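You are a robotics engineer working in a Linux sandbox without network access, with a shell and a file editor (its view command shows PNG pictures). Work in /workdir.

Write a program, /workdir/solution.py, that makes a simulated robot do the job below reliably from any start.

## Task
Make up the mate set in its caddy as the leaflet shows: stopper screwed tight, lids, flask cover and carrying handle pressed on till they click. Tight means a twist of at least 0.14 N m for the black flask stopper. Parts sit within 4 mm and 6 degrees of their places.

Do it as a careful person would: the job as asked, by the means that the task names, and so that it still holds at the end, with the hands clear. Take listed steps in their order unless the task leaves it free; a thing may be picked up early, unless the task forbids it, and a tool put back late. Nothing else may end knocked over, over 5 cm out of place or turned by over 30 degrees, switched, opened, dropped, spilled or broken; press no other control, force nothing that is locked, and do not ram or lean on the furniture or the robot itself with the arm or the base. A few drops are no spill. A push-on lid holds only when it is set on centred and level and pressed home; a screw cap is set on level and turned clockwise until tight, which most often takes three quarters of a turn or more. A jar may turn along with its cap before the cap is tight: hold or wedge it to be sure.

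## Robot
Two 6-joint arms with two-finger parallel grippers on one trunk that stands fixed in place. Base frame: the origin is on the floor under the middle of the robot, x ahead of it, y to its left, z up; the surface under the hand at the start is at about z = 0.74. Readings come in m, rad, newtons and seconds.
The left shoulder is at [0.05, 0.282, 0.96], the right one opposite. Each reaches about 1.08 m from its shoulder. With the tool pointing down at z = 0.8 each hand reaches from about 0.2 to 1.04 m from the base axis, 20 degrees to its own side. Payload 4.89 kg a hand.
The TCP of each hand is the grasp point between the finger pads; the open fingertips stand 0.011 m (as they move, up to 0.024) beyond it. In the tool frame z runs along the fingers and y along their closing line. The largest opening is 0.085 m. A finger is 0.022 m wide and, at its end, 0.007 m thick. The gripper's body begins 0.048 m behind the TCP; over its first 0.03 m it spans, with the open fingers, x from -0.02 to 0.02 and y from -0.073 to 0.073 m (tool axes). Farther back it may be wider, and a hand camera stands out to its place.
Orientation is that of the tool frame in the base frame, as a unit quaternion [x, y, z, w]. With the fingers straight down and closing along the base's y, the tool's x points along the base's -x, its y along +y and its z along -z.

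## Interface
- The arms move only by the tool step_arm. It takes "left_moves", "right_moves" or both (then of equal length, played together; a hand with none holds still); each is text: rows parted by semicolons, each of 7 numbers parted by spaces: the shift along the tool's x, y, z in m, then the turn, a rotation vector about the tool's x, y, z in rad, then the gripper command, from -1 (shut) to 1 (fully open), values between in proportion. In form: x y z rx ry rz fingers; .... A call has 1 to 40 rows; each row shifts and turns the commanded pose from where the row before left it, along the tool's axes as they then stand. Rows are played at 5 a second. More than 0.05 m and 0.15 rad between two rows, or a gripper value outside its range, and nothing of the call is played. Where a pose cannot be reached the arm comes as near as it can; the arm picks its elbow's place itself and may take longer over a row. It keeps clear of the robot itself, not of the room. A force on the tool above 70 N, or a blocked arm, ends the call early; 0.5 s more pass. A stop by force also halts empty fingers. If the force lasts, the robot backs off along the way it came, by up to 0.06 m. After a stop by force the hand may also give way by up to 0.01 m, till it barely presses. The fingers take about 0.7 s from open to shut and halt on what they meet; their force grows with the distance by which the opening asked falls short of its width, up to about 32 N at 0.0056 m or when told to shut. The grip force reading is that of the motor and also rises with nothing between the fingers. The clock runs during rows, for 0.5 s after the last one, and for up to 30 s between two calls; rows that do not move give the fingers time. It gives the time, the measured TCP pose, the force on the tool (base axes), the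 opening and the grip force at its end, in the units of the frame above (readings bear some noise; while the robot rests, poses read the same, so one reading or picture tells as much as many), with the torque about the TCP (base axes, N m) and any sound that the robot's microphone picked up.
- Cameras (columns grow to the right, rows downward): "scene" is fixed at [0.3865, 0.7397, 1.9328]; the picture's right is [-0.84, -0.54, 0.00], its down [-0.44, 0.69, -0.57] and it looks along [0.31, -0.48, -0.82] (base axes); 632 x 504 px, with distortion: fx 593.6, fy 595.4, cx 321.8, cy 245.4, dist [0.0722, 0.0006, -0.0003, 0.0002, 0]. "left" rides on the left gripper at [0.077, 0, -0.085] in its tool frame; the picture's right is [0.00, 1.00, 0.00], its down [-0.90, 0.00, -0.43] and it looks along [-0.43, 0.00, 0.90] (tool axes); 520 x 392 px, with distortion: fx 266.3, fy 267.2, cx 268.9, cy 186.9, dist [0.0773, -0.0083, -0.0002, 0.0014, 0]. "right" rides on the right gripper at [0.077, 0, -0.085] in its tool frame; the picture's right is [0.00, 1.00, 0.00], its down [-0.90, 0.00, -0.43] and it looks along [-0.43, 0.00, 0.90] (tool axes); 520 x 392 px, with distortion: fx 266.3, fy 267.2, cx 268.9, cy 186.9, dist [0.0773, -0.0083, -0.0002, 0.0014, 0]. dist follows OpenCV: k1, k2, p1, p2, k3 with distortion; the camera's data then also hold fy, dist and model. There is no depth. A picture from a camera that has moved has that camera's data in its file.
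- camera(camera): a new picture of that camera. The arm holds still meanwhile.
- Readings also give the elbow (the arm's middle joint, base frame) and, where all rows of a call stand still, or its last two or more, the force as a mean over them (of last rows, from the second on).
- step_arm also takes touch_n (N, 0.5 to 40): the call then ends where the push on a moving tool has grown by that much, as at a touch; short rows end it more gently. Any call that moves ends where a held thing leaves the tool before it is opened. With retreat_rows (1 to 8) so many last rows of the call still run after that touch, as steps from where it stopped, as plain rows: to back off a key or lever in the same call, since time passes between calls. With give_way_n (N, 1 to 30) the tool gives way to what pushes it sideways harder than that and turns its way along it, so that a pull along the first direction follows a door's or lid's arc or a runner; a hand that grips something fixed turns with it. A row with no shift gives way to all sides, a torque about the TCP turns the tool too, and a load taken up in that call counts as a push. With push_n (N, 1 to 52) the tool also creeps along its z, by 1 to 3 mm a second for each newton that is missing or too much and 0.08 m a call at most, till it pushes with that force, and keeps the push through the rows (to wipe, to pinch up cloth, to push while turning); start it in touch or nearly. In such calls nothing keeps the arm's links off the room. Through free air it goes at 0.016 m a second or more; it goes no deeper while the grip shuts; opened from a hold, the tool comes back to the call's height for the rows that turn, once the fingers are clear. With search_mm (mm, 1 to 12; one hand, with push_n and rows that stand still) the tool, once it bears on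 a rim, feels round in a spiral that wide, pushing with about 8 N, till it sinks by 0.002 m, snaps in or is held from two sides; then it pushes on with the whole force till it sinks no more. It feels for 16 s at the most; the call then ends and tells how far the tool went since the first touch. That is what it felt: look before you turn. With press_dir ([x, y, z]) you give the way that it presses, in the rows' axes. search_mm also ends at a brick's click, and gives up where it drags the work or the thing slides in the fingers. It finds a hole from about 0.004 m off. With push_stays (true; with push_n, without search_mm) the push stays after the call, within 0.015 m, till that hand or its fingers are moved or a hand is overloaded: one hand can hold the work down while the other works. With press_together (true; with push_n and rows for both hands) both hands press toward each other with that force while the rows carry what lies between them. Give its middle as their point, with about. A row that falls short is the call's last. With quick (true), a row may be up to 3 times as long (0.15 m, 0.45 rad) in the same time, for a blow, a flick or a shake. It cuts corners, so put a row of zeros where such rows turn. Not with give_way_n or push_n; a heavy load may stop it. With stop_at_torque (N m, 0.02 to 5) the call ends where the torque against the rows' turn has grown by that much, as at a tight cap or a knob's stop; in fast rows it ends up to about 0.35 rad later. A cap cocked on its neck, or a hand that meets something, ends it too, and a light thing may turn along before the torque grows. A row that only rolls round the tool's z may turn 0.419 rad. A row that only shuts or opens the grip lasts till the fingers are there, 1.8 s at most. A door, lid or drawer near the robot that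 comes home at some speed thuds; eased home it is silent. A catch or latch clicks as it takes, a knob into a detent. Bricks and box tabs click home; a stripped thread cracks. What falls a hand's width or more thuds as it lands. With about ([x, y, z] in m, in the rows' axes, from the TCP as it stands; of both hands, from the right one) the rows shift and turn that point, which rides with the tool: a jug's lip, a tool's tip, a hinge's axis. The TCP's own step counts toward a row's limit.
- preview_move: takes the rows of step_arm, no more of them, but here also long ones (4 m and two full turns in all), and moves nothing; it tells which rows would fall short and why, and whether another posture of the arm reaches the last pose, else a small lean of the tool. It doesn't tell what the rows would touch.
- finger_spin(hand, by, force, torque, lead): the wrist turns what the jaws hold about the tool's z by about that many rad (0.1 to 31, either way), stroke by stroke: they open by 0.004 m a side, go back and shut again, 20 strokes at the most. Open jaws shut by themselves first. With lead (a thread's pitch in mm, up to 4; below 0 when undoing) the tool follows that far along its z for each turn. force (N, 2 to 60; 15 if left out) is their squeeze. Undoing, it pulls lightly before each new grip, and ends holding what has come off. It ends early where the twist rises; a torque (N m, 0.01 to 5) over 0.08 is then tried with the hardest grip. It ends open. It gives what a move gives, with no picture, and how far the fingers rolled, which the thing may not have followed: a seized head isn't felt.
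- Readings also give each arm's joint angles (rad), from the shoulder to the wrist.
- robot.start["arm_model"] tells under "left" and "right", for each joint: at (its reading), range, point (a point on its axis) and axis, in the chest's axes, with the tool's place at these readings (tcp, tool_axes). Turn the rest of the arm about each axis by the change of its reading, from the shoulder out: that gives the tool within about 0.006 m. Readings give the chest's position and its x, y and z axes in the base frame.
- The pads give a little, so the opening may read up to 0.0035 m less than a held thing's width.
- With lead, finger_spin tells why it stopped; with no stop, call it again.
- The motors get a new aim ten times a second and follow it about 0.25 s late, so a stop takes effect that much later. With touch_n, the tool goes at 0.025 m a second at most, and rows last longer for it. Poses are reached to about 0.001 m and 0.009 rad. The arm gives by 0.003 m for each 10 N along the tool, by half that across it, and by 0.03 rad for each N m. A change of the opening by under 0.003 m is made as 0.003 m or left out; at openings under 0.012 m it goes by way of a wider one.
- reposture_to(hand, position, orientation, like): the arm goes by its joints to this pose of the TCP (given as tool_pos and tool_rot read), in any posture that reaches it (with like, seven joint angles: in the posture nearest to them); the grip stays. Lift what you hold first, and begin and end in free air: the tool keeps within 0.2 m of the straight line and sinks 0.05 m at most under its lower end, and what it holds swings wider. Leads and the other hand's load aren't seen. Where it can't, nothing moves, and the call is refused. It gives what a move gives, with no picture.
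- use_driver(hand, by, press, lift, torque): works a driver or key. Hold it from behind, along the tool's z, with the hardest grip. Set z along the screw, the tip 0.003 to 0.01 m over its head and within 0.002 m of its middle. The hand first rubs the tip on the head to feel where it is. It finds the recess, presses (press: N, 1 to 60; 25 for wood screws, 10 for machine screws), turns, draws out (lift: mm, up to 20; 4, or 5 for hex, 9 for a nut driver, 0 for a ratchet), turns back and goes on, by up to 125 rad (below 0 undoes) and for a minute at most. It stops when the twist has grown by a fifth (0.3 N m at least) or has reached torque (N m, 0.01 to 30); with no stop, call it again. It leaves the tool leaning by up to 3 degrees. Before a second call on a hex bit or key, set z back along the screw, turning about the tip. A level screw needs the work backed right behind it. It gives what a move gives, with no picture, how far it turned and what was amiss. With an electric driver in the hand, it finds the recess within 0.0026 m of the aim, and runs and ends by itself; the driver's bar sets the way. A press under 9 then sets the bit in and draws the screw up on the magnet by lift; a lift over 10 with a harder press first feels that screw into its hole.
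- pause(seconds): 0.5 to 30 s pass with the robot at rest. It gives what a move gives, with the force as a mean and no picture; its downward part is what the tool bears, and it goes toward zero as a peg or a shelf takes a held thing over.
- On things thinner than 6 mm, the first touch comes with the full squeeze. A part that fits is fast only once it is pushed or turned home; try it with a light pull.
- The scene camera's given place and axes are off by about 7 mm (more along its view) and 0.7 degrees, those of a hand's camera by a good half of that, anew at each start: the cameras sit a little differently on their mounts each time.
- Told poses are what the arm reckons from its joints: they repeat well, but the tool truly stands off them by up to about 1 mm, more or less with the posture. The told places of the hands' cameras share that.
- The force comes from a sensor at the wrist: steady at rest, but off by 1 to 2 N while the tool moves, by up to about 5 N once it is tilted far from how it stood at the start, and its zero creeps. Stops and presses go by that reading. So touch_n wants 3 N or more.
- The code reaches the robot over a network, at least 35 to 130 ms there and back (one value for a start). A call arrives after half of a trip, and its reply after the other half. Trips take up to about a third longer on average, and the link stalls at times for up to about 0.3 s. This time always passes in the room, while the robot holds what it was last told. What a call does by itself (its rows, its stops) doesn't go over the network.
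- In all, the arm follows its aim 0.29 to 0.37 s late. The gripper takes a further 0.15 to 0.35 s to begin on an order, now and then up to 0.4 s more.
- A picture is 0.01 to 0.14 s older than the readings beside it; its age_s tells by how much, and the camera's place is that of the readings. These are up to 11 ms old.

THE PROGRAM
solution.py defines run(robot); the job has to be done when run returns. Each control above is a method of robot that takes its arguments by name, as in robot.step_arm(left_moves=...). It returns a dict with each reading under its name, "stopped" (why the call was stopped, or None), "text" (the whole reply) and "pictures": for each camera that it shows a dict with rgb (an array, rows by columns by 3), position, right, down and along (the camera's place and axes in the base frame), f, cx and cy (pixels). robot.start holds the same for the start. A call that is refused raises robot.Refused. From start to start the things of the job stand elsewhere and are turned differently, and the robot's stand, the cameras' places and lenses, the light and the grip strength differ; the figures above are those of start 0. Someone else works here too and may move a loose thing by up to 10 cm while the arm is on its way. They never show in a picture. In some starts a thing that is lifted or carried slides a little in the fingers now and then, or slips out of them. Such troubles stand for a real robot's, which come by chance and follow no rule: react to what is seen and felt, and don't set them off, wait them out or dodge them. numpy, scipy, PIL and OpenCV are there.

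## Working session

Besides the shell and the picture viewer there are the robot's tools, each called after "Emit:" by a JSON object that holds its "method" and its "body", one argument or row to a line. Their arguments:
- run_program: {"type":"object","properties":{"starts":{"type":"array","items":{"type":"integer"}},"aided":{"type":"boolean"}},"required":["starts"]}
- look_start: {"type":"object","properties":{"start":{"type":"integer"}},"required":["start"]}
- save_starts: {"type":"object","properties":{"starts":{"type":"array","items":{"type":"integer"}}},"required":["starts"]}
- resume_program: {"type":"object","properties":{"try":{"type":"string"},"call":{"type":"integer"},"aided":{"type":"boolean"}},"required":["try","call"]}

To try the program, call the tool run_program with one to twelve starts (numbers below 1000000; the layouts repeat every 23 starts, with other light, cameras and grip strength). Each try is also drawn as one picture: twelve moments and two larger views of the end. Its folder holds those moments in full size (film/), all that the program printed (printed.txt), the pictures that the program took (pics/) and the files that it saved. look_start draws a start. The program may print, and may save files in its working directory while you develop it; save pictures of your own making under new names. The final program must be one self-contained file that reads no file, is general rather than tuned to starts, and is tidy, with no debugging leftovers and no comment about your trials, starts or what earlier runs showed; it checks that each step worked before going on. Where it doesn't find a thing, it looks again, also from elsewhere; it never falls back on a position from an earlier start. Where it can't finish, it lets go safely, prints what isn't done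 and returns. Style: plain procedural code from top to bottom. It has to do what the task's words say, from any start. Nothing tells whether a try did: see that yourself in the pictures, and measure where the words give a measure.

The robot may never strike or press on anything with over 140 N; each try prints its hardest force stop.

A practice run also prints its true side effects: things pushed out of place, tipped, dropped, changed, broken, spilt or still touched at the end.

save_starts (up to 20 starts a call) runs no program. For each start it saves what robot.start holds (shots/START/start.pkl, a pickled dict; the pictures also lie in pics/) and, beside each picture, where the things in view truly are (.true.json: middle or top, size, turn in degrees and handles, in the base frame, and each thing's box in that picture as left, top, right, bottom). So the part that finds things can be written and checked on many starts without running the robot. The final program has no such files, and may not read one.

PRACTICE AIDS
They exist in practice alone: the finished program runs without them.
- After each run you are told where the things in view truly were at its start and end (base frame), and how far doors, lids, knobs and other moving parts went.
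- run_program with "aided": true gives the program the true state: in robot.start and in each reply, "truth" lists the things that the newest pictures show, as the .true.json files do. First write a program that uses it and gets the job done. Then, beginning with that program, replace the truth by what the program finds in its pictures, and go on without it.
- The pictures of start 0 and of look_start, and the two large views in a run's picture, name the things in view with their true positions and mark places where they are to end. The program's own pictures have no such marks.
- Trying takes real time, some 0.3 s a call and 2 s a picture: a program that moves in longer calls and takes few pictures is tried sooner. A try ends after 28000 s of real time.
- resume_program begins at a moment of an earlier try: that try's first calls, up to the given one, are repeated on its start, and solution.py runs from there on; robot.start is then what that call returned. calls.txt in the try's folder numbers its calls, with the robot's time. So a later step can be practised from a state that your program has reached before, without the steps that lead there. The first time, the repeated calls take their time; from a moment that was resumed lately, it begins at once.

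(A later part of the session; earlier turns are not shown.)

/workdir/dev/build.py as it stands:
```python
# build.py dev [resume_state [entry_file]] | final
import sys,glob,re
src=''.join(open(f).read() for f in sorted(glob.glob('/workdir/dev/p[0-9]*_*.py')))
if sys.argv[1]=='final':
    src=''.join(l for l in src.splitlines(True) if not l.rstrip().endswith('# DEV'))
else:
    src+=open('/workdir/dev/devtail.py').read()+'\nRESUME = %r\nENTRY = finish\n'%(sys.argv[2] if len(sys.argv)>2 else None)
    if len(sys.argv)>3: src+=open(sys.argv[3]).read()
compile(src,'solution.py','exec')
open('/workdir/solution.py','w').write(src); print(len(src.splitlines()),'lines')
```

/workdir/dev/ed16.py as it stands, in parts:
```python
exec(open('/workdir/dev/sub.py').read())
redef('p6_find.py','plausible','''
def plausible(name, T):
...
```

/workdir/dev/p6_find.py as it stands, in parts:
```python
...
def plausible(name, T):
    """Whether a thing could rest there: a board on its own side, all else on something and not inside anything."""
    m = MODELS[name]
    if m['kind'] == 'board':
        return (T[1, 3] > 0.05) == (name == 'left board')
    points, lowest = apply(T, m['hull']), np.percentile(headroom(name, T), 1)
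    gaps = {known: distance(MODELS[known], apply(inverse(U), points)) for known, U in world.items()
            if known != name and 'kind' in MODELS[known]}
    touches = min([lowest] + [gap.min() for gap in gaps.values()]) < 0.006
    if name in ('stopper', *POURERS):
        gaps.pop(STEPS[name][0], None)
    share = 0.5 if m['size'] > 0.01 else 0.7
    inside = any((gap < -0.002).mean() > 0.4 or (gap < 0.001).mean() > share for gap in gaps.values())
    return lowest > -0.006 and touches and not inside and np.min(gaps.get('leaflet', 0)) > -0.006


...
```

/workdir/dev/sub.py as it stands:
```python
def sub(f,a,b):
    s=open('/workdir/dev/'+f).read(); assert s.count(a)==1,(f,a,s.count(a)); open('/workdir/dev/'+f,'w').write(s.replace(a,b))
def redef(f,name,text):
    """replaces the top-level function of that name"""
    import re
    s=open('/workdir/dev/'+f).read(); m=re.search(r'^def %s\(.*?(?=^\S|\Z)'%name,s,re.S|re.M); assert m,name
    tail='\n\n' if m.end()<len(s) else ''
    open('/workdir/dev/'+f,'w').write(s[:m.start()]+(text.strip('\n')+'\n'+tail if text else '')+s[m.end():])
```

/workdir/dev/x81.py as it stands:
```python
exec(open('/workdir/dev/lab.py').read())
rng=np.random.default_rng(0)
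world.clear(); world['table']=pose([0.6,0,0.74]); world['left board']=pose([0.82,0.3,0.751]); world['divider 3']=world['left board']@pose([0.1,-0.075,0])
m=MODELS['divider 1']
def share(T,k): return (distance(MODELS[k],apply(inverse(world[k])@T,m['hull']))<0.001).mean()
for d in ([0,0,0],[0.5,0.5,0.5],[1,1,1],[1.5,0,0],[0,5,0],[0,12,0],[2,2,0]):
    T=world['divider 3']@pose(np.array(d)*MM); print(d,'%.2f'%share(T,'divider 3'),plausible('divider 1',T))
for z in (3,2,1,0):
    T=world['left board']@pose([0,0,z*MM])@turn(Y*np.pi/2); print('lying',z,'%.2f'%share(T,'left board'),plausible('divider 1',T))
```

```bash
cd /workdir/dev; export OMP_NUM_THREADS=1 OPENBLAS_NUM_THREADS=1; cat > ed17.py <<'E'
exec(open('/workdir/dev/sub.py').read())
sub('p6_find.py', """    share = 0.5 if m['size'] > 0.01 else 0.7
    inside = any((gap < -0.002).mean() > 0.4 or (gap < 0.001).mean() > share for gap in gaps.values())
""", """    near, share = (0.001, 0.5) if m['size'] > 0.01 else (0.003, 0.85)
    inside = any((gap < -0.002).mean() > 0.4 or (gap < near).mean() > share for gap in gaps.values())
""")
E
python ed17.py; python build.py dev; python x81.py; tail -3 ../solution.py; cat p7_track.py p9_job.py
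```

```text
2355 lines
[0, 0, 0] 1.00 False
[0.5, 0.5, 0.5] 1.00 False
[1, 1, 1] 0.35 False
[1.5, 0, 0] 0.57 False
[0, 5, 0] 0.81 True
[0, 12, 0] 0.71 True
[2, 2, 0] 0.46 False
lying 3 0.43 True
lying 2 0.45 True
lying 1 0.45 False
lying 0 0.55 False

RESUME = None
ENTRY = finish


# ---------------------------------------------------------------- keeping track of the room

SURVEYS = [   # for the left hand: x, y, yaw, lean and opening
    [(0.72, 0.33, 0, 0, 0.085), (0.84, 0.33, 0, 0.2, 0.085), (0.80, 0.42, 1.4, 0, 0.06), (0.78, 0.30, -1.57, 0, 0.03),
     (0.72, 0.05, -1.3, 0.1, 0.085), (0.78, 0.20, 2.4, 0, 0.085)],
    [(0.62, 0.45, 0.5, 0, 0.085), (0.80, 0.55, 0.5, 0.2, 0.085), (0.88, 0.40, -0.5, 0.3, 0.06), (0.88, 0.15, 0.6, 0.2, 0.03),
     (0.80, 0.05, -0.3, 0.2, 0.085), (0.64, 0.10, 0, 0, 0.085), (0.70, 0.30, -2.2, 0, 0.085)]]
RACKS = {'divider 1': ('left board', 10, -75), 'divider 2': ('left board', 55, -75), 'divider 3': ('left board', 100, -75),
         'straw': ('left board', 110, 20), 'brush': ('left board', 110, 80), 'handle': ('right board', 0, -100)}
FIXTURES = ('left board', 'right board', 'leaflet')
LOOSE = ('caddy', 'handle', *DIVIDERS, 'straw', 'brush', 'flask', 'mate', 'green tin', 'red tin', 'green lid', 'red lid',
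         'stopper', *POURERS, 'cover')
RESTING = np.array([0.006, 0.006, 0.0005, 0.02, 0.02, 0.05])
STANDING = np.array([0.006, 0.006, 0.0003, 0.0007, 0.0007, 0.05])
FIRM = np.array([0.0004, 0.0002, 0.0004, 0.003, 0.004, 0.003])
SLID = np.array([0.0002, 0.0002, 0.002, 0.003, 0.003, 0.003])
SWUNG = np.array([0.004, 0.0002, 0.002, 0.003, 0.06, 0.003])
WATCHED = np.array([0.003, 0.002, 0.003, 0.04, 0.04, 0.02])
NEAR, FAR = (3, 2, 2), (12, 8, 5, 3, 2)     # how many pixels off an edge is looked for, round by round
OWN_LOOK = [   # what may have become of a load: its slide along the fingers (mm), its play, the spans, and a handicap
    (0, FIRM, NEAR, 0), (2.5, SLID, NEAR, 0.14), (5, SLID, NEAR, 0.14), (8, SLID, NEAR, 0.14), (11, SLID, FAR, 0.16),
    (0, SWUNG, NEAR, 0.28), (0, SWUNG, FAR, 0.29), (6, SWUNG, FAR, 0.36)]
OTHERS_LOOK = [(0, WATCHED, NEAR, 0), (0, WATCHED, FAR, 0.03), (4, WATCHED, NEAR, 0.05), (8, WATCHED, FAR, 0.08)]

packed = {}     # name: what it is packed on, and its place there
done = set()    # the parts that are home and fast, and the caddy once it stands at its working place


def look(robot, hand):
    """Takes a picture with a hand's camera, whose place also tells the tool's pose more finely than the readings."""
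    arm = arms[hand]
    view = arm['view'] = make_view(hand, robot.camera(camera=hand)['pictures'][hand])
    arm['offset'] = 0.7 * arm['offset'] + 0.3 * (view['tool'][:3, 3] - arm['told'][:3, 3])
    arm['at'] = view['tool']
    return view


def park(robot, hand):
    """Takes a hand out of the other's way; with a load it stays over the table."""
    goal = facing([table_edge() + 0.11 if arms[hand]['held'] else 0.5, 0.5 * arms[hand]['side'], 1.1], 0)
    while arms[hand]['held'] and goal[2, 3] < 1.25 and clearance(hand, goal[None], arms[hand]['width'], load_of(hand))[0] < 0.02:
        goal[2, 3] += 0.03
    if np.linalg.norm(arms[hand]['at'][:3, 3] - goal[:3, 3]) > 0.02:
        travel(robot, hand, goal)


def survey(robot, number):
    """Pictures of the whole table from each hand that is free."""
    views = []
    for hand in HANDS:
        if not arms[hand]['held']:
            park(robot, other(hand))
            for x, y, yaw, lean, width in SURVEYS[number % 2]:
                goal = facing([x, 0.06 + y * arms[hand]['side'], 1.09], yaw * arms[hand]['side'], lean)
                if clearance(hand, goal[None], WIDEST)[0] > 0.01:
                    arms[hand]['grip'] = 2 * width / WIDEST - 1
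                    travel(robot, hand, goal)
                    views.append(look(robot, hand))
    return views


def calibrate(views):
    """Corrects the camera mounts and the poses of all things together."""
    poses = {name: levelled(name, T) if name in LOOSE else T for name, T in world.items() if name in LOOSE + FIXTURES[:2]}
    priors = {name: (T, play_of(name, T)) for name, T in poses.items()}
    world.update(fit(views, priors, (5, 3, 2, 2), HANDS))


def play_of(name, T):
    """How far a thing that rests at that pose may be off."""
    return STANDING if name in packed or abs(T[2, 2]) > 1 - 1e-9 else RESTING


def bedded(name, T):
    """The nearest pose in which a thing rests on the ground alone, if it is that near to one; or None."""
    middle = apply(T, MODELS[name]['centre'])
    x, y, _ = (apply(T, MODELS[name]['hull']) - middle).T
    rises = np.c_[np.ones(len(x)), y, -x]
    change = linprog([1, 0, 0], -rises, headroom(name, T), bounds=[(-0.01, 0.01), (-0.15, 0.15), (-0.15, 0.15)]).x
    if change is not None and np.abs(rises @ change).max() < 0.008:
        return pose(middle + Z * change[0]) @ turn(np.r_[change[1:], 0]) @ pose(-middle) @ T


def levelled(name, T):
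    """The pose, made exact if the thing is packed or seems to stand or lie on level ground."""
    m = MODELS[name]
    if name in packed:
        seat = world[packed[name][0]] @ packed[name][1]
        return pose(np.r_[T[:2, 3], seat[2, 3]], seat[:3, :3]) if m['kind'] == 'round' else seat
    up = unit(T[2, :3] * (np.abs(T[2, :3]) > 0.12))
    lying = bedded(name, T) if name in RACKS and abs(up[2]) < 0.5 else None
    if lying is not None:
        return lying
    level = T @ pose(m['centre']) @ swing(up, T[2, :3]) @ pose(-m['centre'])
    points = apply(level, m['hull'])
    under = ground(points[points[:, 2] < points[:, 2].min() + 0.006])
    gap = points[:, 2].min() - under[0]
    return pose(-Z * gap) @ level if abs(up[2]) in (0, 1) and np.ptp(under) == 0 and abs(gap) < 0.006 else T


def usual_poses(name):
    """Where a thing would be in its rack, and in its seat."""
    places = [(RACKS[name][0], (*RACKS[name][1:], 0))] if name in RACKS else []
    places += [STEPS[name][:2]] if name in STEPS and done else []
    return [world[host] @ pose(np.array(at) * MM) for host, at in places if host in world]


def missing():
    return [name for name in FIXTURES + LOOSE if name not in world and name not in [arm['held'] for arm in arms.values()]]


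def find_missing(views, names):
    for name in missing():
        if name in names and search(name, views, usual_poses(name)) and name in LOOSE:
            world[name] = levelled(name, world[name])


def find_table(views):
    """Finds the table's edges, starting from the boards on it. What stands at its ends goes with it."""
    guesses = [world[board][:3, 3] - [0.213, 0.3125 * side, 0.011] for board, side in zip(FIXTURES, BOTH) if board in world]
    if guesses:
        T = pose([*np.mean(guesses, axis=0)[:2], world['table'][2, 3]])
        T = fit(views, {'table': (T, np.array([0.02, 0.02] + [1e-5] * 4))}, (18, 10, 5, 3))['table']
        world['table'] = world['tub and wall'] = world['chain'] = T


def learn_room(robot):
    """The first survey: finds the cameras' mounts and everything on the table."""
    world['table'] = world['unseen'] = pose([0.6, 0, 0.74])
    for hand in HANDS:
        glide(robot, hand, raised(hand, arms[hand]['at'], 1.09))
    views = []
    for number in range(2):
        views += survey(robot, number)
        for hand in HANDS if number == 0 else ():
            find_mount(hand, [view for view in views if view['hand'] == hand][1:4])
        unseen = world.pop('unseen')
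        for names in (FIXTURES + ('caddy',), FIXTURES + LOOSE):
            find_missing(views, names)
            calibrate(views)
        find_table(views)
        dev_report(views)  # DEV
        if not missing():
            return
        world['unseen'] = unseen
    del world['unseen']


def move_in_mind(name, T):
    """Notes a new pose of a thing, and with it that of everything that is packed on it."""
    change, world[name] = T @ inverse(world[name]), T
    for part in [part for part in packed if packed[part][0] == name]:
        move_in_mind(part, change @ world[part])


def fitted(name, views, T, play, spans, pivot=None):
    """The verdict on the pose near T that the views show, with that pose."""
    T = fit(views, {name: (T, play)}, spans, pivot=pivot)[name]
    verdict = judge(views, name, T)
    return dict(verdict, pose=T, merit=verdict['edges'] + verdict['weakest'])


def borne_out(verdict):
    """Enough for a thing that is expected at that very place, even in shade."""
    return verdict['count'] > 7 and verdict['edges'] > 0.4 and verdict['edges'] + max(verdict['colour'], verdict['weakest'] - 0.2) > 0.88


def confirm(name, views):
    """Corrects a thing's pose from the views; tells whether it is still there. A far fit must beat a near one clearly."""
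    T = levelled(name, world[name])
    near, far = (fitted(name, views, T, play_of(name, T), spans) for spans in (NEAR, FAR))
    best = far if far['merit'] > near['merit'] + 0.15 else near
    dev_verdict('far' if best is far else 'near', name, T, best['pose'], best)  # DEV
    if borne_out(best):
        move_in_mind(name, best['pose'])
    return borne_out(best)


def expect(name, views):
    if not confirm(name, views):
        raise Trouble('the %s is not where it should be' % name)


def confirm_load(hand, views):
    """Makes sure of the held thing, and corrects its pose in the fingers if it has slid or swung there."""
    arm, tool = arms[hand], arms[hand]['at']
    name, cases = arm['held'], OWN_LOOK if views[0]['hand'] == hand else OTHERS_LOOK
    trials = [fitted(name, views, tool @ pose(Z * slide * MM) @ arm['hold'], play, spans, tool) for slide, play, spans, _ in cases]
    k = np.argmax([trial['merit'] - case[3] for trial, case in zip(trials, cases)])
    dev_verdict('load%d' % k, name, tool @ arm['hold'], trials[k]['pose'], trials[k], tool)  # DEV
    if not borne_out(trials[k]):
        raise Trouble('the %s does not sit in the fingers as it was taken' % name)
    if cases[k][1] is not FIRM:
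        arm['hold'] = inverse(tool) @ trials[k]['pose']
    dev_held(hand, tool @ arm['hold'])  # DEV
    for view in views:
        view['loads'][name] = tool @ arm['hold']


def look_again(robot, number):
    """A new survey after a mishap: what is no longer where it was is looked for."""
    views = survey(robot, number)
    for name in [name for name in FIXTURES[:2] + LOOSE if name in world]:
        near = best_views(views, apply(world[name], MODELS[name]['centre']), 4)
        if name in packed:
            verdict, laden = judge(near, name, world[name]), name in [host for host, _ in packed.values()]
            dev_verdict('packed', name, world[name], world[name], verdict)  # DEV
            gone = verdict['edges'] < 0.37 if name in SLENDER else verdict['edges'] < 0.25 and verdict['colour'] < 0.4
            if verdict['count'] > 40 and gone and not laden:
                del packed[name], world[name]
                done.discard(name)
        elif near and not confirm(name, near):
            lost.setdefault(name, apply(world[name], MODELS[name]['centre']))
            before = {part: world.pop(part) for part in [name] + (list(packed) if name == 'caddy' else [])}
            if name in FIXTURES + ('caddy',):
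                now = world[name] if search(name, views) else before[name]
                world.update(before)
                move_in_mind(name, now)
    find_missing(views, FIXTURES + LOOSE)
    dev_report(views)  # DEV


def look_round(robot, hand, points, things):
    """Pictures of those points of the room, past the things, from up to three sides."""
    middle, views = (points.min(0) + points.max(0)) / 2, []
    reach = np.linalg.norm(points - middle, axis=1).max()
    tools = np.array([facing(middle, yaw, lean) @ pose(-Z * (back + reach))
                      for yaw in circle(12) for lean in (0, 0.35, 0.7, 1.05) for back in (0.09, 0.2)])
    set_fingers(robot, hand, WIDEST)
    tools = tools[clearance(hand, tools, WIDEST) > 0.025]
    shares = np.array([in_sight(taken_from(arms[hand]['view'], U), points, things).mean() for U in tools])
    rays = (tools @ CAMERA)[:, :3, 3] - middle
    merits = shares ** 3 * rays[:, 2] / dot(rays, rays) ** 1.5
    rays /= np.linalg.norm(rays, axis=1, keepdims=True)
    while len(views) < 3 and merits.any():
        k = merits.argmax()
        with contextlib.suppress(Trouble):
            travel(robot, hand, tools[k])
            views.append(look(robot, hand))
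            merits *= np.minimum(np.linalg.norm(rays - rays[k], axis=1), 0.8)
        merits[k] = 0
    if not views:
        raise Trouble('there is no way to take a close look')
    return views


def close_views(robot, name, points):
    """Pictures of points at which a thing is expected, by the nearer hand."""
    hand = min(HANDS, key=lambda hand: np.linalg.norm(arms[hand]['base'] - points.mean(0)))
    park(robot, other(hand))
    return look_round(robot, hand, points, {known: T for known, T in world.items() if known != name})


def inspect(robot, name):
    """Looks closely at a thing, to tell how it stands or lies. If it is not to be seen there, also where it was lost."""
    m, found = MODELS[name], []
    if name in world:
        T = world[name]
        views = close_views(robot, name, apply(T, m['hull'][::4]))
        place = apply(T, patch_of(m).mean(0))
        found = findings(name, views, [T] + rough_poses(name, views, place, attitudes(m))[:18], (9, 6, 3, 2, 2))
        if name in lost and not certain(found):
            found += findings(name, views, odd_poses(name, views, place), (9, 6, 3, 2, 2))
        if name in lost and not certain(found):
            found += sightings(name, views)
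    if name in lost and not found:
        world.pop(name, None)
        place = np.r_[lost[name][:2], world['table'][2, 3] + 0.05]
        views = close_views(robot, name, np.array([place + compass(a) * out for a in circle(12) for out in (0.03, 0.08)]))
        found = sightings(name, views)
        log('hunt', [(round(f['evidence']), round(f['edges'] * 100)) for f in found])  # DEV
    if not adopt_best(name, found):
        world.pop(name, None)
        raise Trouble('the %s is not to be seen' % name)
    world[name] = levelled(name, world[name])
    dev_verdict('inspect', name, world[name], world[name], judge(views, name, world[name]))  # DEV
    dev_rest(name)  # DEV


# ---------------------------------------------------------------- handling

PECKS = [(0, 0), (0, 1), (0, -1), (1.3, 0), (-1.3, 0), (1.4, 1.8), (-1.4, -1.8), (1.4, -1.8), (-1.4, 1.8), (2.8, 0), (-2.8, 0),
         (0, 3), (0, -3)]


def let_go(robot, hand, opening):
    """Opens the fingers and draws them back."""
    arm = arms[hand]
    if arm['held']:
        world[arm['held']], arm['held'] = arm['at'] @ arm['hold'], None
    set_fingers(robot, hand, opening)
    glide(robot, hand, arm['at'] @ pose(-Z * STANDOFF), 0.02)


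def feel_ground(robot, hand, width):
    """Feels for the ground with the open fingers, and stands so that they will just clear it when shut to that width."""
    arm = arms[hand]
< truncated lines 315-442 >
...d']
    entry, caught = np.array(STEPS[name][2:4]) * MM
    height = entry + 0.003
    for x, y in PECKS:
        aim = seat @ pose([x * MM, y * MM, 0]) @ inverse(arm['hold'])
        glide(robot, hand, pose(Z * (height + 0.003)) @ aim)
        glide(robot, hand, pose(-Z * 0.005) @ aim, 0.003, touch_n=5)
        if above(hand, seat) > caught and x == y == 0:
            review_load(robot, hand)
        height = above(hand, seat)
        log('touch', (x, y), height * 1000, difference(seat, arm['at'] @ arm['hold']) * 1000)  # DEV
        if height < -0.004:
            break
        if height < caught:
            return
    glide(robot, hand, pose(Z * (entry + 0.02 - height)) @ arm['at'], 0.02)
    raise Trouble('the %s does not go in' % name)


def line_up(robot, hand, seat, watched):
    """Carries the held part over its seat, looks at both, and returns the seat as it truly stands.

    If watched, the other hand does the looking. It also does where the hand cannot see the foot of its load.
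    """
    arm, name = arms[hand], arms[hand]['held']
    host, entry = STEPS[name][0], STEPS[name][2] * MM
    local, hover = inverse(world[host]) @ seat, pose(Z * (entry + 0.02)) @ seat @ inverse(arm['hold'])
    watched = watched or name == 'handle' or angle(hover[:3, 2], -Z) > 1.2
    watched = watched or DEV.get('watch')  # DEV
    park(robot, other(hand))
    travel(robot, hand, hover if watched else vantage(hand, hover, seat, host))
    if watched:
        rim = apply(world[host], MODELS[host]['edges'][::2, :3])
        rim = rim[np.linalg.norm(rim - apply(seat, Z * entry), axis=1) < 0.06]
        views = look_round(robot, other(hand), np.vstack([apply(arm['at'], load_of(hand)), rim]), world)
    else:
        views = [look(robot, hand)]
    confirm_load(hand, views)
    if host != 'caddy':
        confirm('caddy', views)
    expect(host, views)
    seat = world[host] @ local
    park(robot, other(hand))
    travel(robot, hand, pose(Z * (entry + 0.02)) @ seat @ inverse(arm['hold']))
    if not watched:
        glide(robot, hand, pose(Z * (entry + 0.012)) @ seat @ inverse(arm['hold']))
        confirm_load(hand, [look(robot, hand)])
    dev_truth_host(host)  # DEV
    return seat


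def insert(robot, hand, watched):
    """Feels the held part in, presses it home, lets go and looks again."""
    arm, name = arms[hand], arms[hand]['held']
    host, at, _, _, _, forces = STEPS[name]
    seat, opening = stance_at(hand, seat_of(name)) or (None, None)
    if seat is None:
        raise Trouble('the %s cannot be put in as it is held' % name)
    seat = line_up(robot, hand, seat, watched)
    arm['clicked'] = False
    feel_in(robot, hand, seat)
    for force in forces:
        if not arm['clicked']:
            press(robot, hand, force)
            log('pressed', force, above(hand, seat) * 1000)  # DEV
    if arm['clicked'] if name in CLICKING else name in SNUG and abs(above(hand, seat)) < 0.0022:
        done.add(name)
    let_go(robot, hand, opening)
    world[name], packed[name] = seat, (host, pose(np.array(at) * MM))
    if name != 'stopper':
        check_seated(name, look(robot, hand))


def true_up(robot, top, vessel):
    """Where a vessel stands off the middle of its cell, lifts it a little by its top part and sets it there."""
    for _ in range(2):
        shift = (seat_of(vessel) - world[top])[:3, 3] * [1, 1, 0]
        log('off centre', shift[:2] * 1000)  # DEV
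        plan = np.linalg.norm(shift) > 0.0022 and plan_move(top, world[top], [world[top]], 30)
        if not plan:
            return
        hand = plan['hand']
        park(robot, other(hand))
        close_on(robot, hand, top, plan['take'], plan['width'], plan['opening'])
        goal = pose(shift) @ world[top] @ plan['take']
        glide(robot, hand, pose(Z * 0.004) @ arms[hand]['at'], 0.002)
        glide(robot, hand, pose(Z * 0.004) @ goal, 0.002)
        glide(robot, hand, goal, 0.002, touch_n=6)
        let_go(robot, hand, plan['opening'])
        world[top] = pose(shift) @ world[top]
        check_seated(top, look(robot, hand))


def press_from_above(robot, name):
    """Presses a part with the tips of the shut fingers, till it clicks or is level with its seat."""
    top = facing(Z * (MODELS[name]['hull'][:, 2].max() + 0.012 + fingertip(0)), 0)
    stances = {hand: best_stance(hand, name, levelled(name, world[name]), top, 0) for hand in HANDS}
    hand = max(HANDS, key=lambda hand: stances[hand][0])
    arm, (_, room, tool, _) = arms[hand], stances[hand]
    if room < 0.002:
        raise Trouble('there is no way to press on the %s' % name)
    park(robot, other(hand))
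    set_fingers(robot, hand, 0)
    travel(robot, hand, pose(Z * 0.03) @ tool)
    arm['clicked'] = False
    glide(robot, hand, pose(-Z * 0.02) @ tool, 0.005, touch_n=5)
    press(robot, hand, 32, 10)
    height = arm['at'][2, 3] - tool[2, 3] + 0.012
    log('pressed from above', height * 1000)  # DEV
    if arm['clicked'] or name in SNUG and height < 0.003:
        done.add(name)
    glide(robot, hand, pose(Z * STANDOFF) @ arm['at'], 0.02)
    set_fingers(robot, hand, WIDEST)
    check_seated(name, look(robot, hand))
    if name not in done:
        raise Trouble('the %s does not go home' % name)


def turn_stopper(robot, hand, top, span):
    """Turns the stopper in strokes of that span from the pose top, till it is snug, and then on in small steps.

    From stroke to stroke the hand yields to what pushes it sideways, and so finds the stopper's axis.
    """
    arm, snug = arms[hand], False
    for _ in range(int(20 / span) + 3):
        set_fingers(robot, hand, 0)
        if abs(arm['width'] - 0.04) > 0.004:
            del packed['stopper']
            raise Trouble('the fingers did not get hold of the stopper')
        if snug:
            for _ in range(12):
                play(robot, hand, [np.r_[0, 0, 0, 0, 0, 0.07]] + [np.zeros(6)] * 2)
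                log('twist', arm['twist'] * 100)  # DEV
                if arm['twist'] > 2.5 * TIGHT:
                    break
            if arm['twist'] > 1.5 * TIGHT:
                return
        rolls = [] if snug else [np.r_[0, 0, 0, 0, 0, span / 30]] * 30
        snug = bool(rolls and play(robot, hand, rolls, push_n=5, stop_at_torque=TIGHT)['stopped']) or arm['twist'] > TIGHT
        top = pose(arm['force'] * [0.2 * MM, 0.2 * MM, 0]) @ top
        set_fingers(robot, hand, 0.056)
        play(robot, hand, steps_along(sweep(hand, arm['at'], top, 0.047)))
    raise Trouble('the stopper does not get tight')


def screw_tight(robot):
    """One hand holds the flask while the other screws the stopper in."""
    helper, tool, stroke = plan_screwing()
    worker, flask = other(helper), world['flask']
    log('screw', helper, tool[:3, 3] * 1000, tool[:3, 2] * 100, len(stroke))  # DEV
    park(robot, worker)
    close_on(robot, helper, 'flask', inverse(flask) @ tool, 0.0552, 0.075)
    world['flask'] = flask
    try:
        set_fingers(robot, worker, 0.056)
        travel(robot, worker, stroke[0] @ pose(-Z * STANDOFF))
        expect('flask', [look(robot, worker)])
        dev_truth_host('flask')  # DEV
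        top = pose((world['flask'] - flask)[:3, 3] * [1, 1, 0]) @ stroke[0]
        glide(robot, worker, top @ pose(-Z * 0.03))
        if glide(robot, worker, top, touch_n=6):
            del packed['stopper']
            raise Trouble('the fingers met something at the stopper')
        turn_stopper(robot, worker, top, (len(stroke) - 1) * np.pi / 12)
        packed['stopper'] = ('flask', pose(Z * 0.129))
        world['stopper'] = world['flask'] @ packed['stopper'][1]
    finally:
        let_go(robot, worker, 0.056)
        look(robot, worker)  # DEV
        dev_twist()  # DEV
        park(robot, worker)
        let_go(robot, helper, 0.075)


# ---------------------------------------------------------------- the job

TIGHT = 0.14
CLICKING = (*CAPS, 'handle')
SNUG = (*DIVIDERS, *POURERS)
TOPS = {'mate': 'mate', 'red lid': 'red tin', 'green lid': 'green tin', 'cover': 'flask'}
STEPS = {   # part: what it goes on and where; heights over that at which it enters and is surely in (mm); steepest grip; pushes
    'divider 1': ('caddy', (-68, 0, 8), 38, 30, 30, [14]),
    'divider 2': ('caddy', (0, 0, 8), 38, 30, 30, [14]),
    'divider 3': ('caddy', (68, 0, 8), 38, 30, 30, [14]),
    'green tin': ('caddy', (-34, 0, 8), 66, 6, 60, [6]),
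    'red tin': ('caddy', (34, 0, 8), 66, 6, 60, [6]),
    'mate': ('caddy', (102, 0, 8), 66, 6, 60, [6]),
    'flask': ('caddy', (-102, 0, 8), 66, 6, 60, [6]),
    'stopper': ('flask', (0, 0, 134.5), 8, 3, 30, []),
    'pourer 1': ('green tin', (0, 0, 69), 7, 4, 20, [18]),
    'pourer 2': ('red tin', (0, 0, 69), 7, 4, 20, [18]),
    'red lid': ('red tin', (0, 0, 64.5), 31, 6, 20, [12, 18, 24]),
    'green lid': ('green tin', (0, 0, 64.5), 31, 6, 20, [12, 18, 24]),
    'cover': ('flask', (0, 0, 126), 31, 6, 20, [12, 18, 24]),
    'straw': ('caddy', (-68, -50, 6), 50, 15, 40, [5]),
    'brush': ('caddy', (68, -50, 6), 50, 15, 40, [5]),
    'handle': ('caddy', (0, 0, 18), 28, 20, 20, [12, 18, 24])}


def holder(name):
    return next((hand for hand in HANDS if arms[hand]['held'] == name), None)


def seat_of(name):
    return world[STEPS[name][0]] @ pose(np.array(STEPS[name][1]) * MM)


def seated(name):
    """Whether a part rests at its seat, as far as can be seen."""
    if name not in world:
        return False
    shift = apply(world[name], MODELS[name]['centre']) - apply(seat_of(name), MODELS[name]['centre'])
    return np.hypot(*shift[:2]) < (0.009 if name in SLENDER else 0.0055) and abs(shift[2]) < 0.008 and angle(world[name][:3, 2], Z) < 0.2


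def check_seated(name, view):
    confirm('caddy', [view])
    if not confirm(name, [view]) or not seated(name):
        if name not in done:
            del packed[name]
        raise Trouble('the %s does not sit in its place' % name)


def undone():
    return [name for name in ('caddy', *STEPS) if name not in done]


def fetch(robot, name, mishaps):
    """Takes a part so that it can be put in; if need be, first clears a neighbour away, shoves it or changes its attitude."""
    for _ in range(7):
        world[name] = levelled(name, world[name])
        tilted = angle(world[name][:3, 2], Z) > (0.1 if name in RACKS else 0.001)
        if tilted or name in lost or name not in RACKS and (mishaps or name == 'stopper'):
            inspect(robot, name)
        plan = plan_fetch(name) or plan_clearing(name, plan_fetch)
        awkward = name in lost and sum(known == name for known, _ in failed_grips) > 2
        if (awkward or not plan) and rake(robot, name):
            continue
        if not plan:
            failed_grips.clear()
            break
        take(robot, plan)
        if 'direct' in plan:
            return
        put_aside(robot, plan['hand'], [plan['goal']])
    raise Trouble('there is no way to grip the %s' % name)


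def make_room(robot):
    """While the caddy is still empty, brings in what would be out of reach behind it later."""
    for name in boxed_in():
        plan = plan_aside(name) or plan_clearing(name, plan_aside)
        if plan:
            take(robot, plan)
            put_aside(robot, plan['hand'], [plan['goal']])


def place_caddy(robot, mishaps):
    """Sets the caddy where both hands can work on it."""
    if not holder('caddy'):
        fetch(robot, 'caddy', mishaps)
    put_aside(robot, holder('caddy'))


def pack(robot, name, mishaps):
    """Puts one part in its place and makes it fast. One that will not go home is set on anew."""
    if holder(name) and (mishaps % 2 == 0 and name not in RACKS or not stance_at(holder(name), seat_of(name))):
        put_aside(robot, holder(name))
    if not packed and not holder(name):
        make_room(robot)
    if not seated(name) or name in packed and name != 'stopper' and mishaps in (2, 4):
        packed.pop(name, None)
        if not holder(name):
            fetch(robot, name, mishaps)
        insert(robot, holder(name), mishaps % 2 == 1 or mishaps > 0 and name in RACKS)
    packed.setdefault(name, (STEPS[name][0], pose(np.array(STEPS[name][1]) * MM)))
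    if name == 'stopper':
        screw_tight(robot)
    elif name in CLICKING + SNUG and name not in done:
        press_from_above(robot, name)
    done.add(name)
    if name in TOPS:
        true_up(robot, name, TOPS[name])
    dev_truth(name)  # DEV


def recover(robot, number):
    """After a mishap: feels whether the loads are still there, and looks at the whole table again."""
    for hand in HANDS:
        name, arms[hand]['held'] = arms[hand]['held'], None
        if name:
            set_fingers(robot, hand, 0)
            arms[hand]['held'] = name if arms[hand]['width'] > 0.003 else None
            lost[name] = apply(arms[hand]['at'] @ arms[hand]['hold'], MODELS[name]['centre'])
        glide(robot, hand, raised(hand, arms[hand]['at'], min(arms[hand]['at'][2, 3] + 0.05, 1.1)), 0.02)
    look_again(robot, number)


def work(robot):
    """Takes the steps in their order. After a mishap it looks round and tries again; at the end it looks round once more."""
    mishaps, shaken, checked = collections.Counter(), False, False
    while True:
        name = (undone() + ['set'])[0]
        if name == 'set' and checked:
            return
        try:
            if shaken or name == 'set':
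                recover(robot, mishaps[name] // 2 + (name in missing() and mishaps[name] == 0))
                shaken, checked = False, name == 'set'
                continue
            dev_checkpoint(name)  # DEV
            for hand in HANDS:
                if arms[hand]['held'] not in (None, name):
                    put_aside(robot, hand)
            if name in missing():
                inspect(robot, name)
            if name == 'caddy':
                place_caddy(robot, mishaps[name])
            else:
                pack(robot, name, mishaps[name])
            done.add(name)
        except (Trouble, robot.Refused) as trouble:
            log('TROUBLE', trouble)  # DEV
            mishaps[name], shaken = mishaps[name] + 1, True
            dev_give_up(name, mishaps[name], trouble)  # DEV
            if mishaps[name] > 8:
                raise Trouble(trouble)


def run(robot):
    for hand, side in zip(HANDS, BOTH):
        arms[hand] = dict(side=side, base=np.array(robot.start['chest position']) + [0.06, 0.42 * side, 0], grip=1.0,
                          offset=np.zeros(3), held=None, hold=None, clicked=False, camera=CAMERA, white=np.full(3, 160.0))
    note_readings(robot.start, HANDS)
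    learn_room(robot)
    finish(robot)


def finish(robot):
    try:
        work(robot)
    except Trouble as trouble:
        print('Stopped: %s.' % trouble)
    for hand in HANDS:
        with contextlib.suppress(Trouble, robot.Refused):
            if arms[hand]['held']:
                put_aside(robot, hand)
            park(robot, hand)
    print('Not done: %s.' % ', '.join(undone()) if undone() else 'The set is made up.')
```

Emit:
{"method": "run_program", "body": {
  "starts": [115,116,117,118,119,120,121,122],
  "aided": true
}}

```text
start 115: the program ran to its end; ended at 1272 s after 571 calls; force stops 0; side effects: none; picture: runs/029_start115/film.png
truly, at the start (base frame, m): mate caddy middle [0.843, 0.033, 0.768], turned 157.0 degrees; caddy divider middle [0.83, 0.28, 0.784], turned 0.0 degrees; caddy divider middle [0.875, 0.28, 0.784], turned 0.0 degrees; caddy divider middle [0.92, 0.28, 0.784], turned 0.0 degrees; slim blue flask middle [0.855, 0.43, 0.822], turned -90.0 degrees; small wooden mate middle [0.705, 0.307, 0.791], turned -102.0 degrees; steel mate straw middle [0.93, 0.375, 0.826], turned -90.0 degrees; straw brush middle [0.93, 0.435, 0.813], turned -90.0 degrees; green yerba tin middle [1.004, -0.126, 0.783], turned 135.0 degrees; white pourer middle [1.001, -0.292, 0.761], turned 1.0 degrees; red sugar tin middle [0.895, -0.296, 0.789], turned 83.0 degrees; white pourer middle [0.819, -0.299, 0.764], turned -70.0 degrees; black flask stopper middle [0.863, 0.356, 0.765], turned -65.0 degrees; steel flask cover middle [0.675, 0.482, 0.766], turned 125.0 degrees; green tin lid middle [0.664, -0.148, 0.764], turned 5.0 degrees; red tin lid middle [0.68, -0.315, 0.769], turned -91.0 degrees
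truly, at the end (base frame, m): mate caddy middle [0.755, 0.031, 0.768], turned 98.0 degrees; caddy divider middle [0.754, -0.038, 0.781], turned -82.0 degrees; caddy divider middle [0.745, 0.029, 0.781], turned -82.0 degrees; caddy divider middle [0.735, 0.097, 0.781], turned -82.0 degrees; slim blue flask middle [0.76, -0.072, 0.819], turned -122.0 degrees; small wooden mate middle [0.73, 0.13, 0.788], turned -179.0 degrees; straw brush middle [0.785, 0.103, 0.808], turned -84.0 degrees; green yerba tin middle [0.75, -0.004, 0.786], turned 28.0 degrees; red sugar tin middle [0.74, 0.063, 0.786], turned -115.0 degrees; steel flask cover middle [0.76, -0.072, 0.894], turned 137.0 degrees; green tin lid middle [0.75, -0.004, 0.831], turned -48.0 degrees; red tin lid middle [0.74, 0.063, 0.831], turned 10.0 degrees; carrying handle middle [0.745, 0.029, 0.864], turned 98.0 degrees
The set is made up.
t 1272 cpu 102 packed 16 troubles 1

start 116: the program ran to its end; ended at 1541 s after 692 calls; force stops 0; side effects: none; picture: runs/029_start116/film.png
truly, at the start (base frame, m): mate caddy middle [0.83, -0.04, 0.768], turned -159.0 degrees; caddy divider middle [0.83, 0.18, 0.784], turned 0.0 degrees; caddy divider middle [0.875, 0.18, 0.784], turned 0.0 degrees; caddy divider middle [0.92, 0.18, 0.784], turned 0.0 degrees; slim blue flask middle [0.734, 0.466, 0.768], turned -176.0 degrees; small wooden mate middle [0.751, 0.161, 0.791], turned -135.0 degrees; steel mate straw middle [0.93, 0.275, 0.826], turned -90.0 degrees; straw brush middle [0.93, 0.335, 0.814], turned -90.0 degrees; green yerba tin middle [0.895, -0.314, 0.789], turned 2.0 degrees; white pourer middle [0.812, -0.352, 0.764], turned -23.0 degrees; red sugar tin middle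 [1.013, -0.27, 0.784], turned -162.0 degrees; white pourer middle [0.974, -0.368, 0.764], turned -173.0 degrees; black flask stopper middle [0.692, 0.281, 0.765], turned -46.0 degrees; steel flask cover middle [0.684, 0.389, 0.766], turned 76.0 degrees; green tin lid middle [0.652, -0.381, 0.765], turned -138.0 degrees; red tin lid middle [0.688, -0.248, 0.766], turned -79.0 degrees
truly, at the end (base frame, m): mate caddy middle [0.723, -0.042, 0.768], turned 90.0 degrees; caddy divider middle [0.713, -0.11, 0.781], turned -90.0 degrees; caddy divider middle [0.712, -0.042, 0.781], turned -90.0 degrees; caddy divider middle [0.712, 0.026, 0.781], turned -89.0 degrees; slim blue flask middle [0.712, -0.144, 0.819], turned 110.0 degrees; small wooden mate middle [0.712, 0.06, 0.788], turned 161.0 degrees; steel mate straw middle [0.762, -0.11, 0.821], turned -63.0 degrees; straw brush middle [0.762, 0.025, 0.808], turned -79.0 degrees; green yerba tin middle [0.713, -0.076, 0.786], turned 98.0 degrees; red sugar tin middle [0.713, -0.007, 0.786], turned -85.0 degrees; steel flask cover middle [0.712, -0.144, 0.894], turned 93.0 degrees; green tin lid middle [0.713, -0.076, 0.831], turned 158.0 degrees; red tin lid middle [0.713, -0.007, 0.831], turned -29.0 degrees; carrying handle middle [0.712, -0.042, 0.864], turned 90.0 degrees
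The set is made up.
t 1540 cpu 109 packed 16 troubles 2

start 117: the program ran to its end; ended at 1173 s after 543 calls; force stops 0; side effects: none; picture: runs/029_start117/film.png
truly, at the start (base frame, m): mate caddy middle [0.778, 0.126, 0.768], turned -177.0 degrees; caddy divider middle [0.83, 0.33, 0.784], turned 0.0 degrees; caddy divider middle [0.875, 0.33, 0.784], turned 0.0 degrees; caddy divider middle [0.92, 0.33, 0.784], turned 0.0 degrees; slim blue flask middle [0.966, 0.626, 0.767], turned 175.0 degrees; small wooden mate middle [0.702, 0.332, 0.791], turned -41.0 degrees; steel mate straw middle [0.93, 0.425, 0.826], turned -90.0 degrees; straw brush middle [0.93, 0.485, 0.814], turned -90.0 degrees; green yerba tin middle [1.036, -0.203, 0.769], turned 94.0 degrees; white pourer middle [0.791, -0.146, 0.764], turned -89.0 degrees; red sugar tin middle [0.879, -0.239, 0.789], turned -89.0 degrees; white pourer middle [0.791, -0.228, 0.764], turned 135.0 degrees; black flask stopper middle [0.661, 0.493, 0.754], turned 21.0 degrees; steel flask cover middle [0.825, 0.52, 0.771], turned 24.0 degrees; green tin lid middle [0.671, -0.137, 0.769], turned 140.0 degrees; red tin lid middle [0.68, -0.226, 0.769], turned -166.0 degrees
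truly, at the end (base frame, m): mate caddy middle [0.702, 0.071, 0.768], turned -90.0 degrees; caddy divider middle [0.713, 0.139, 0.781], turned -90.0 degrees; caddy divider middle [0.712, 0.071, 0.781], turned -90.0 degrees; caddy divider middle [0.713, 0.002, 0.781], turned -90.0 degrees; slim blue flask middle [0.712, 0.171, 0.819], turned -104.0 degrees; small wooden mate middle [0.713, -0.032, 0.788], turned -141.0 degrees; steel mate straw middle [0.662, 0.138, 0.821], turned -74.0 degrees; straw brush middle [0.663, 0.003, 0.808], turned -100.0 degrees; green yerba tin middle [0.713, 0.104, 0.786], turned 36.0 degrees; red sugar tin middle [0.714, 0.036, 0.786], turned 5.0 degrees; steel flask cover middle [0.712, 0.171, 0.894], turned -2.0 degrees; green tin lid middle [0.713, 0.104, 0.831], turned 137.0 degrees; red tin lid middle [0.714, 0.036, 0.831], turned 169.0 degrees; carrying handle middle [0.712, 0.071, 0.864], turned 90.0 degrees
The set is made up.
t 1173 cpu 105 packed 16 troubles 1

start 118: the program ran to its end; ended at 1118 s after 528 calls; force stops 0; side effects: none; picture: runs/029_start118/film.png
truly, at the start (base frame, m): mate caddy middle [0.849, 0.025, 0.768], turned 178.0 degrees; caddy divider middle [0.826, 0.176, 0.784], turned 8.0 degrees; caddy divider middle [0.871, 0.182, 0.784], turned 8.0 degrees; caddy divider middle [0.916, 0.188, 0.784], turned 8.0 degrees; slim blue flask middle [0.827, 0.341, 0.822], turned -168.0 degrees; small wooden mate middle [0.743, 0.162, 0.791], turned -82.0 degrees; steel mate straw middle [0.912, 0.284, 0.826], turned -82.0 degrees; straw brush middle [0.904, 0.343, 0.813], turned -82.0 degrees; green yerba tin middle [0.871, -0.302, 0.789], turned 83.0 degrees; white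 pourer middle [0.996, -0.185, 0.753], turned 137.0 degrees; red sugar tin middle [0.91, -0.39, 0.789], turned -90.0 degrees; white pourer middle [1.005, -0.36, 0.76], turned 145.0 degrees; black flask stopper middle [0.746, 0.265, 0.765], turned 87.0 degrees; steel flask cover middle [0.725, 0.374, 0.769], turned 97.0 degrees; green tin lid middle [0.672, -0.236, 0.764], turned -173.0 degrees; red tin lid middle [0.653, -0.393, 0.765], turned -110.0 degrees
truly, at the end (base frame, m): mate caddy middle [0.751, -0.053, 0.768], turned 73.0 degrees; caddy divider middle [0.721, -0.115, 0.781], turned -107.0 degrees; caddy divider middle [0.741, -0.05, 0.781], turned -107.0 degrees; caddy divider middle [0.761, 0.015, 0.781], turned -107.0 degrees; slim blue flask middle [0.71, -0.147, 0.819], turned 152.0 degrees; small wooden mate middle [0.772, 0.048, 0.788], turned -169.0 degrees; steel mate straw middle [0.768, -0.129, 0.821], turned 5.0 degrees; straw brush middle [0.809, 0.0, 0.808], turned -110.0 degrees; green yerba tin middle [0.732, -0.083, 0.786], turned 156.0 degrees; red sugar tin middle [0.75, -0.017, 0.786], turned 43.0 degrees; steel flask cover middle [0.71, -0.147, 0.894], turned -22.0 degrees; green tin lid middle [0.732, -0.083, 0.831], turned 16.0 degrees; red tin lid middle [0.75, -0.017, 0.831], turned -88.0 degrees; carrying handle middle [0.741, -0.05, 0.864], turned 73.0 degrees
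The set is made up.
t 1118 cpu 71 packed 16 troubles 0

start 119: the program ran to its end; ended at 1090 s after 511 calls; force stops 0; side effects: none; picture: runs/029_start119/film.png
truly, at the start (base frame, m): mate caddy middle [0.824, 0.124, 0.768], turned 37.0 degrees; caddy divider middle [0.828, 0.378, 0.784], turned 0.0 degrees; caddy divider middle [0.873, 0.379, 0.784], turned 0.0 degrees; caddy divider middle [0.918, 0.379, 0.784], turned 0.0 degrees; slim blue flask middle [0.823, 0.509, 0.822], turned -33.0 degrees; small wooden mate middle [0.743, 0.375, 0.791], turned -90.0 degrees; steel mate straw middle [0.927, 0.474, 0.826], turned -90.0 degrees; straw brush middle [0.927, 0.534, 0.813], turned -90.0 degrees; green yerba tin middle [0.899, -0.078, 0.789], turned -5.0 degrees; white pourer middle [0.823, -0.161, 0.764], turned 53.0 degrees; red sugar tin middle [0.91, -0.19, 0.789], turned -90.0 degrees; white pourer middle [0.984, -0.146, 0.764], turned -179.0 degrees; black flask stopper middle [0.694, 0.461, 0.766], turned -121.0 degrees; steel flask cover middle [0.669, 0.547, 0.769], turned -62.0 degrees; green tin lid middle [0.744, -0.071, 0.769], turned -153.0 degrees; red tin lid middle [0.74, -0.19, 0.769], turned 180.0 degrees
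truly, at the end (base frame, m): mate caddy middle [0.693, 0.118, 0.768], turned 90.0 degrees; caddy divider middle [0.683, 0.05, 0.781], turned -90.0 degrees; caddy divider middle [0.682, 0.118, 0.781], turned -90.0 degrees; caddy divider middle [0.682, 0.186, 0.781], turned -90.0 degrees; slim blue flask middle [0.682, 0.017, 0.819], turned -60.0 degrees; small wooden mate middle [0.681, 0.22, 0.788], turned -172.0 degrees; steel mate straw middle [0.732, 0.051, 0.821], turned -77.0 degrees; straw brush middle [0.732, 0.187, 0.808], turned -97.0 degrees; green yerba tin middle [0.682, 0.085, 0.786], turned -58.0 degrees; red sugar tin middle [0.683, 0.153, 0.786], turned 56.0 degrees; steel flask cover middle [0.682, 0.017, 0.894], turned -100.0 degrees; green tin lid middle [0.682, 0.085, 0.831], turned 151.0 degrees; red tin lid middle [0.683, 0.153, 0.831], turned -70.0 degrees; carrying handle middle [0.682, 0.118, 0.864], turned 90.0 degrees
The set is made up.
t 1090 cpu 76 packed 16 troubles 0

start 120: the program ran to its end; ended at 1350 s after 613 calls; force stops 0; side effects: none; picture: runs/029_start120/film.png
truly, at the start (base frame, m): mate caddy middle [0.778, 0.148, 0.768], turned 91.0 degrees; caddy divider middle [0.83, 0.38, 0.784], turned 0.0 degrees; caddy divider middle [0.875, 0.38, 0.784], turned 0.0 degrees; caddy divider middle [0.92, 0.38, 0.784], turned 0.0 degrees; slim blue flask middle [0.878, 0.557, 0.822], turned 86.0 degrees; small wooden mate middle [0.746, 0.41, 0.791], turned 151.0 degrees; steel mate straw middle [0.93, 0.475, 0.826], turned -90.0 degrees; straw brush middle [0.93, 0.535, 0.813], turned -90.0 degrees; green yerba tin middle [1.003, 0.009, 0.778], turned -87.0 degrees; white pourer middle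 [0.883, -0.029, 0.758], turned -34.0 degrees; red sugar tin middle [0.923, -0.119, 0.789], turned 101.0 degrees; white pourer middle [1.012, -0.161, 0.755], turned -77.0 degrees; black flask stopper middle [0.829, 0.451, 0.765], turned -86.0 degrees; steel flask cover middle [0.731, 0.548, 0.771], turned 92.0 degrees; green tin lid middle [0.677, -0.09, 0.769], turned 8.0 degrees; red tin lid middle [0.74, -0.19, 0.769], turned 180.0 degrees
truly, at the end (base frame, m): mate caddy middle [0.692, 0.12, 0.768], turned 90.0 degrees; caddy divider middle [0.682, 0.053, 0.781], turned -90.0 degrees; caddy divider middle [0.682, 0.121, 0.781], turned -90.0 degrees; caddy divider middle [0.682, 0.188, 0.781], turned -91.0 degrees; slim blue flask middle [0.68, 0.019, 0.819], turned 41.0 degrees; small wooden mate middle [0.682, 0.222, 0.788], turned 52.0 degrees; steel mate straw middle [0.731, 0.052, 0.821], turned -82.0 degrees; straw brush middle [0.731, 0.188, 0.808], turned -97.0 degrees; green yerba tin middle [0.682, 0.086, 0.786], turned -146.0 degrees; red sugar tin middle [0.683, 0.154, 0.786], turned -39.0 degrees; steel flask cover middle [0.68, 0.019, 0.894], turned -149.0 degrees; green tin lid middle [0.682, 0.086, 0.831], turned -23.0 degrees; red tin lid middle [0.683, 0.154, 0.831], turned -123.0 degrees; carrying handle middle [0.681, 0.121, 0.864], turned 90.0 degrees
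The set is made up.
t 1350 cpu 104 packed 16 troubles 2

start 121: the program ran to its end; ended at 1241 s after 547 calls; force stops 0; side effects: none; picture: runs/029_start121/film.png
truly, at the start (base frame, m): mate caddy middle [0.774, -0.161, 0.768], turned 9.0 degrees; caddy divider middle [0.829, 0.187, 0.784], turned -1.0 degrees; caddy divider middle [0.874, 0.186, 0.784], turned -1.0 degrees; caddy divider middle [0.919, 0.185, 0.784], turned -1.0 degrees; slim blue flask middle [0.785, 0.365, 0.822], turned 168.0 degrees; small wooden mate middle [0.736, 0.168, 0.791], turned 49.0 degrees; steel mate straw middle [0.931, 0.28, 0.826], turned -91.0 degrees; straw brush middle [0.932, 0.34, 0.813], turned -91.0 degrees; green yerba tin middle [1.02, -0.339, 0.783], turned -86.0 degrees; white pourer middle [0.863, -0.303, 0.764], turned 93.0 degrees; red sugar tin middle [0.997, -0.175, 0.778], turned 152.0 degrees; white pourer middle [0.825, -0.39, 0.764], turned -90.0 degrees; black flask stopper middle [0.915, 0.435, 0.754], turned 77.0 degrees; steel flask cover middle [0.673, 0.34, 0.769], turned -166.0 degrees; green tin lid middle [0.695, -0.299, 0.769], turned -92.0 degrees; red tin lid middle [0.695, -0.39, 0.769], turned -101.0 degrees
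truly, at the end (base frame, m): mate caddy middle [0.752, -0.043, 0.768], turned 73.0 degrees; caddy divider middle [0.722, -0.105, 0.781], turned -107.0 degrees; caddy divider middle [0.742, -0.04, 0.781], turned -107.0 degrees; caddy divider middle [0.762, 0.024, 0.781], turned -107.0 degrees; slim blue flask middle [0.713, -0.139, 0.819], turned 133.0 degrees; small wooden mate middle [0.773, 0.057, 0.788], turned -36.0 degrees; steel mate straw middle [0.77, -0.119, 0.821], turned -30.0 degrees; straw brush middle [0.81, 0.011, 0.808], turned -97.0 degrees; green yerba tin middle [0.732, -0.073, 0.786], turned -162.0 degrees; red sugar tin middle [0.752, -0.009, 0.786], turned 12.0 degrees; steel flask cover middle [0.713, -0.139, 0.894], turned 158.0 degrees; green tin lid middle [0.732, -0.073, 0.831], turned -51.0 degrees; red tin lid middle [0.752, -0.009, 0.831], turned -18.0 degrees; carrying handle middle [0.742, -0.04, 0.864], turned 73.0 degrees
The set is made up.
t 1241 cpu 84 packed 16 troubles 0

start 122: the program ran to its end; ended at 1085 s after 512 calls; force stops 0; side effects: none; picture: runs/029_start122/film.png
truly, at the start (base frame, m): mate caddy middle [0.845, 0.097, 0.768], turned 27.0 degrees; caddy divider middle [0.873, 0.33, 0.784], turned -3.0 degrees; caddy divider middle [0.918, 0.328, 0.784], turned -3.0 degrees; caddy divider middle [0.963, 0.325, 0.784], turned -3.0 degrees; slim blue flask middle [0.875, 0.444, 0.822], turned -179.0 degrees; small wooden mate middle [0.762, 0.316, 0.791], turned 166.0 degrees; steel mate straw middle [0.979, 0.419, 0.826], turned -93.0 degrees; straw brush middle [0.982, 0.479, 0.813], turned -93.0 degrees; green yerba tin middle [1.017, -0.022, 0.769], turned 9.0 degrees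; white pourer middle [0.911, -0.16, 0.764], turned -180.0 degrees; red sugar tin middle [1.005, -0.228, 0.789], turned -109.0 degrees; white pourer middle [0.844, -0.236, 0.764], turned 139.0 degrees; black flask stopper middle [0.743, 0.408, 0.766], turned -13.0 degrees; steel flask cover middle [0.882, 0.549, 0.767], turned 134.0 degrees; green tin lid middle [0.727, -0.084, 0.764], turned 33.0 degrees; red tin lid middle [0.711, -0.251, 0.767], turned 135.0 degrees
truly, at the end (base frame, m): mate caddy middle [0.781, 0.074, 0.768], turned 107.0 degrees; caddy divider middle [0.792, 0.006, 0.781], turned -73.0 degrees; caddy divider middle [0.771, 0.07, 0.781], turned -73.0 degrees; caddy divider middle [0.751, 0.136, 0.781], turned -73.0 degrees; slim blue flask middle [0.8, -0.027, 0.819], turned 152.0 degrees; small wooden mate middle [0.741, 0.168, 0.788], turned 103.0 degrees; steel mate straw middle [0.839, 0.02, 0.821], turned -172.0 degrees; straw brush middle [0.798, 0.15, 0.808], turned 132.0 degrees; green yerba tin middle [0.781, 0.038, 0.786], turned -163.0 degrees; red sugar tin middle [0.762, 0.102, 0.786], turned -5.0 degrees; steel flask cover middle [0.8, -0.027, 0.894], turned 26.0 degrees; green tin lid middle [0.781, 0.038, 0.831], turned -76.0 degrees; red tin lid middle [0.762, 0.102, 0.831], turned 109.0 degrees; carrying handle middle [0.771, 0.071, 0.864], turned 107.0 degrees
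The set is made up.
t 1085 cpu 69 packed 16 troubles 0
```

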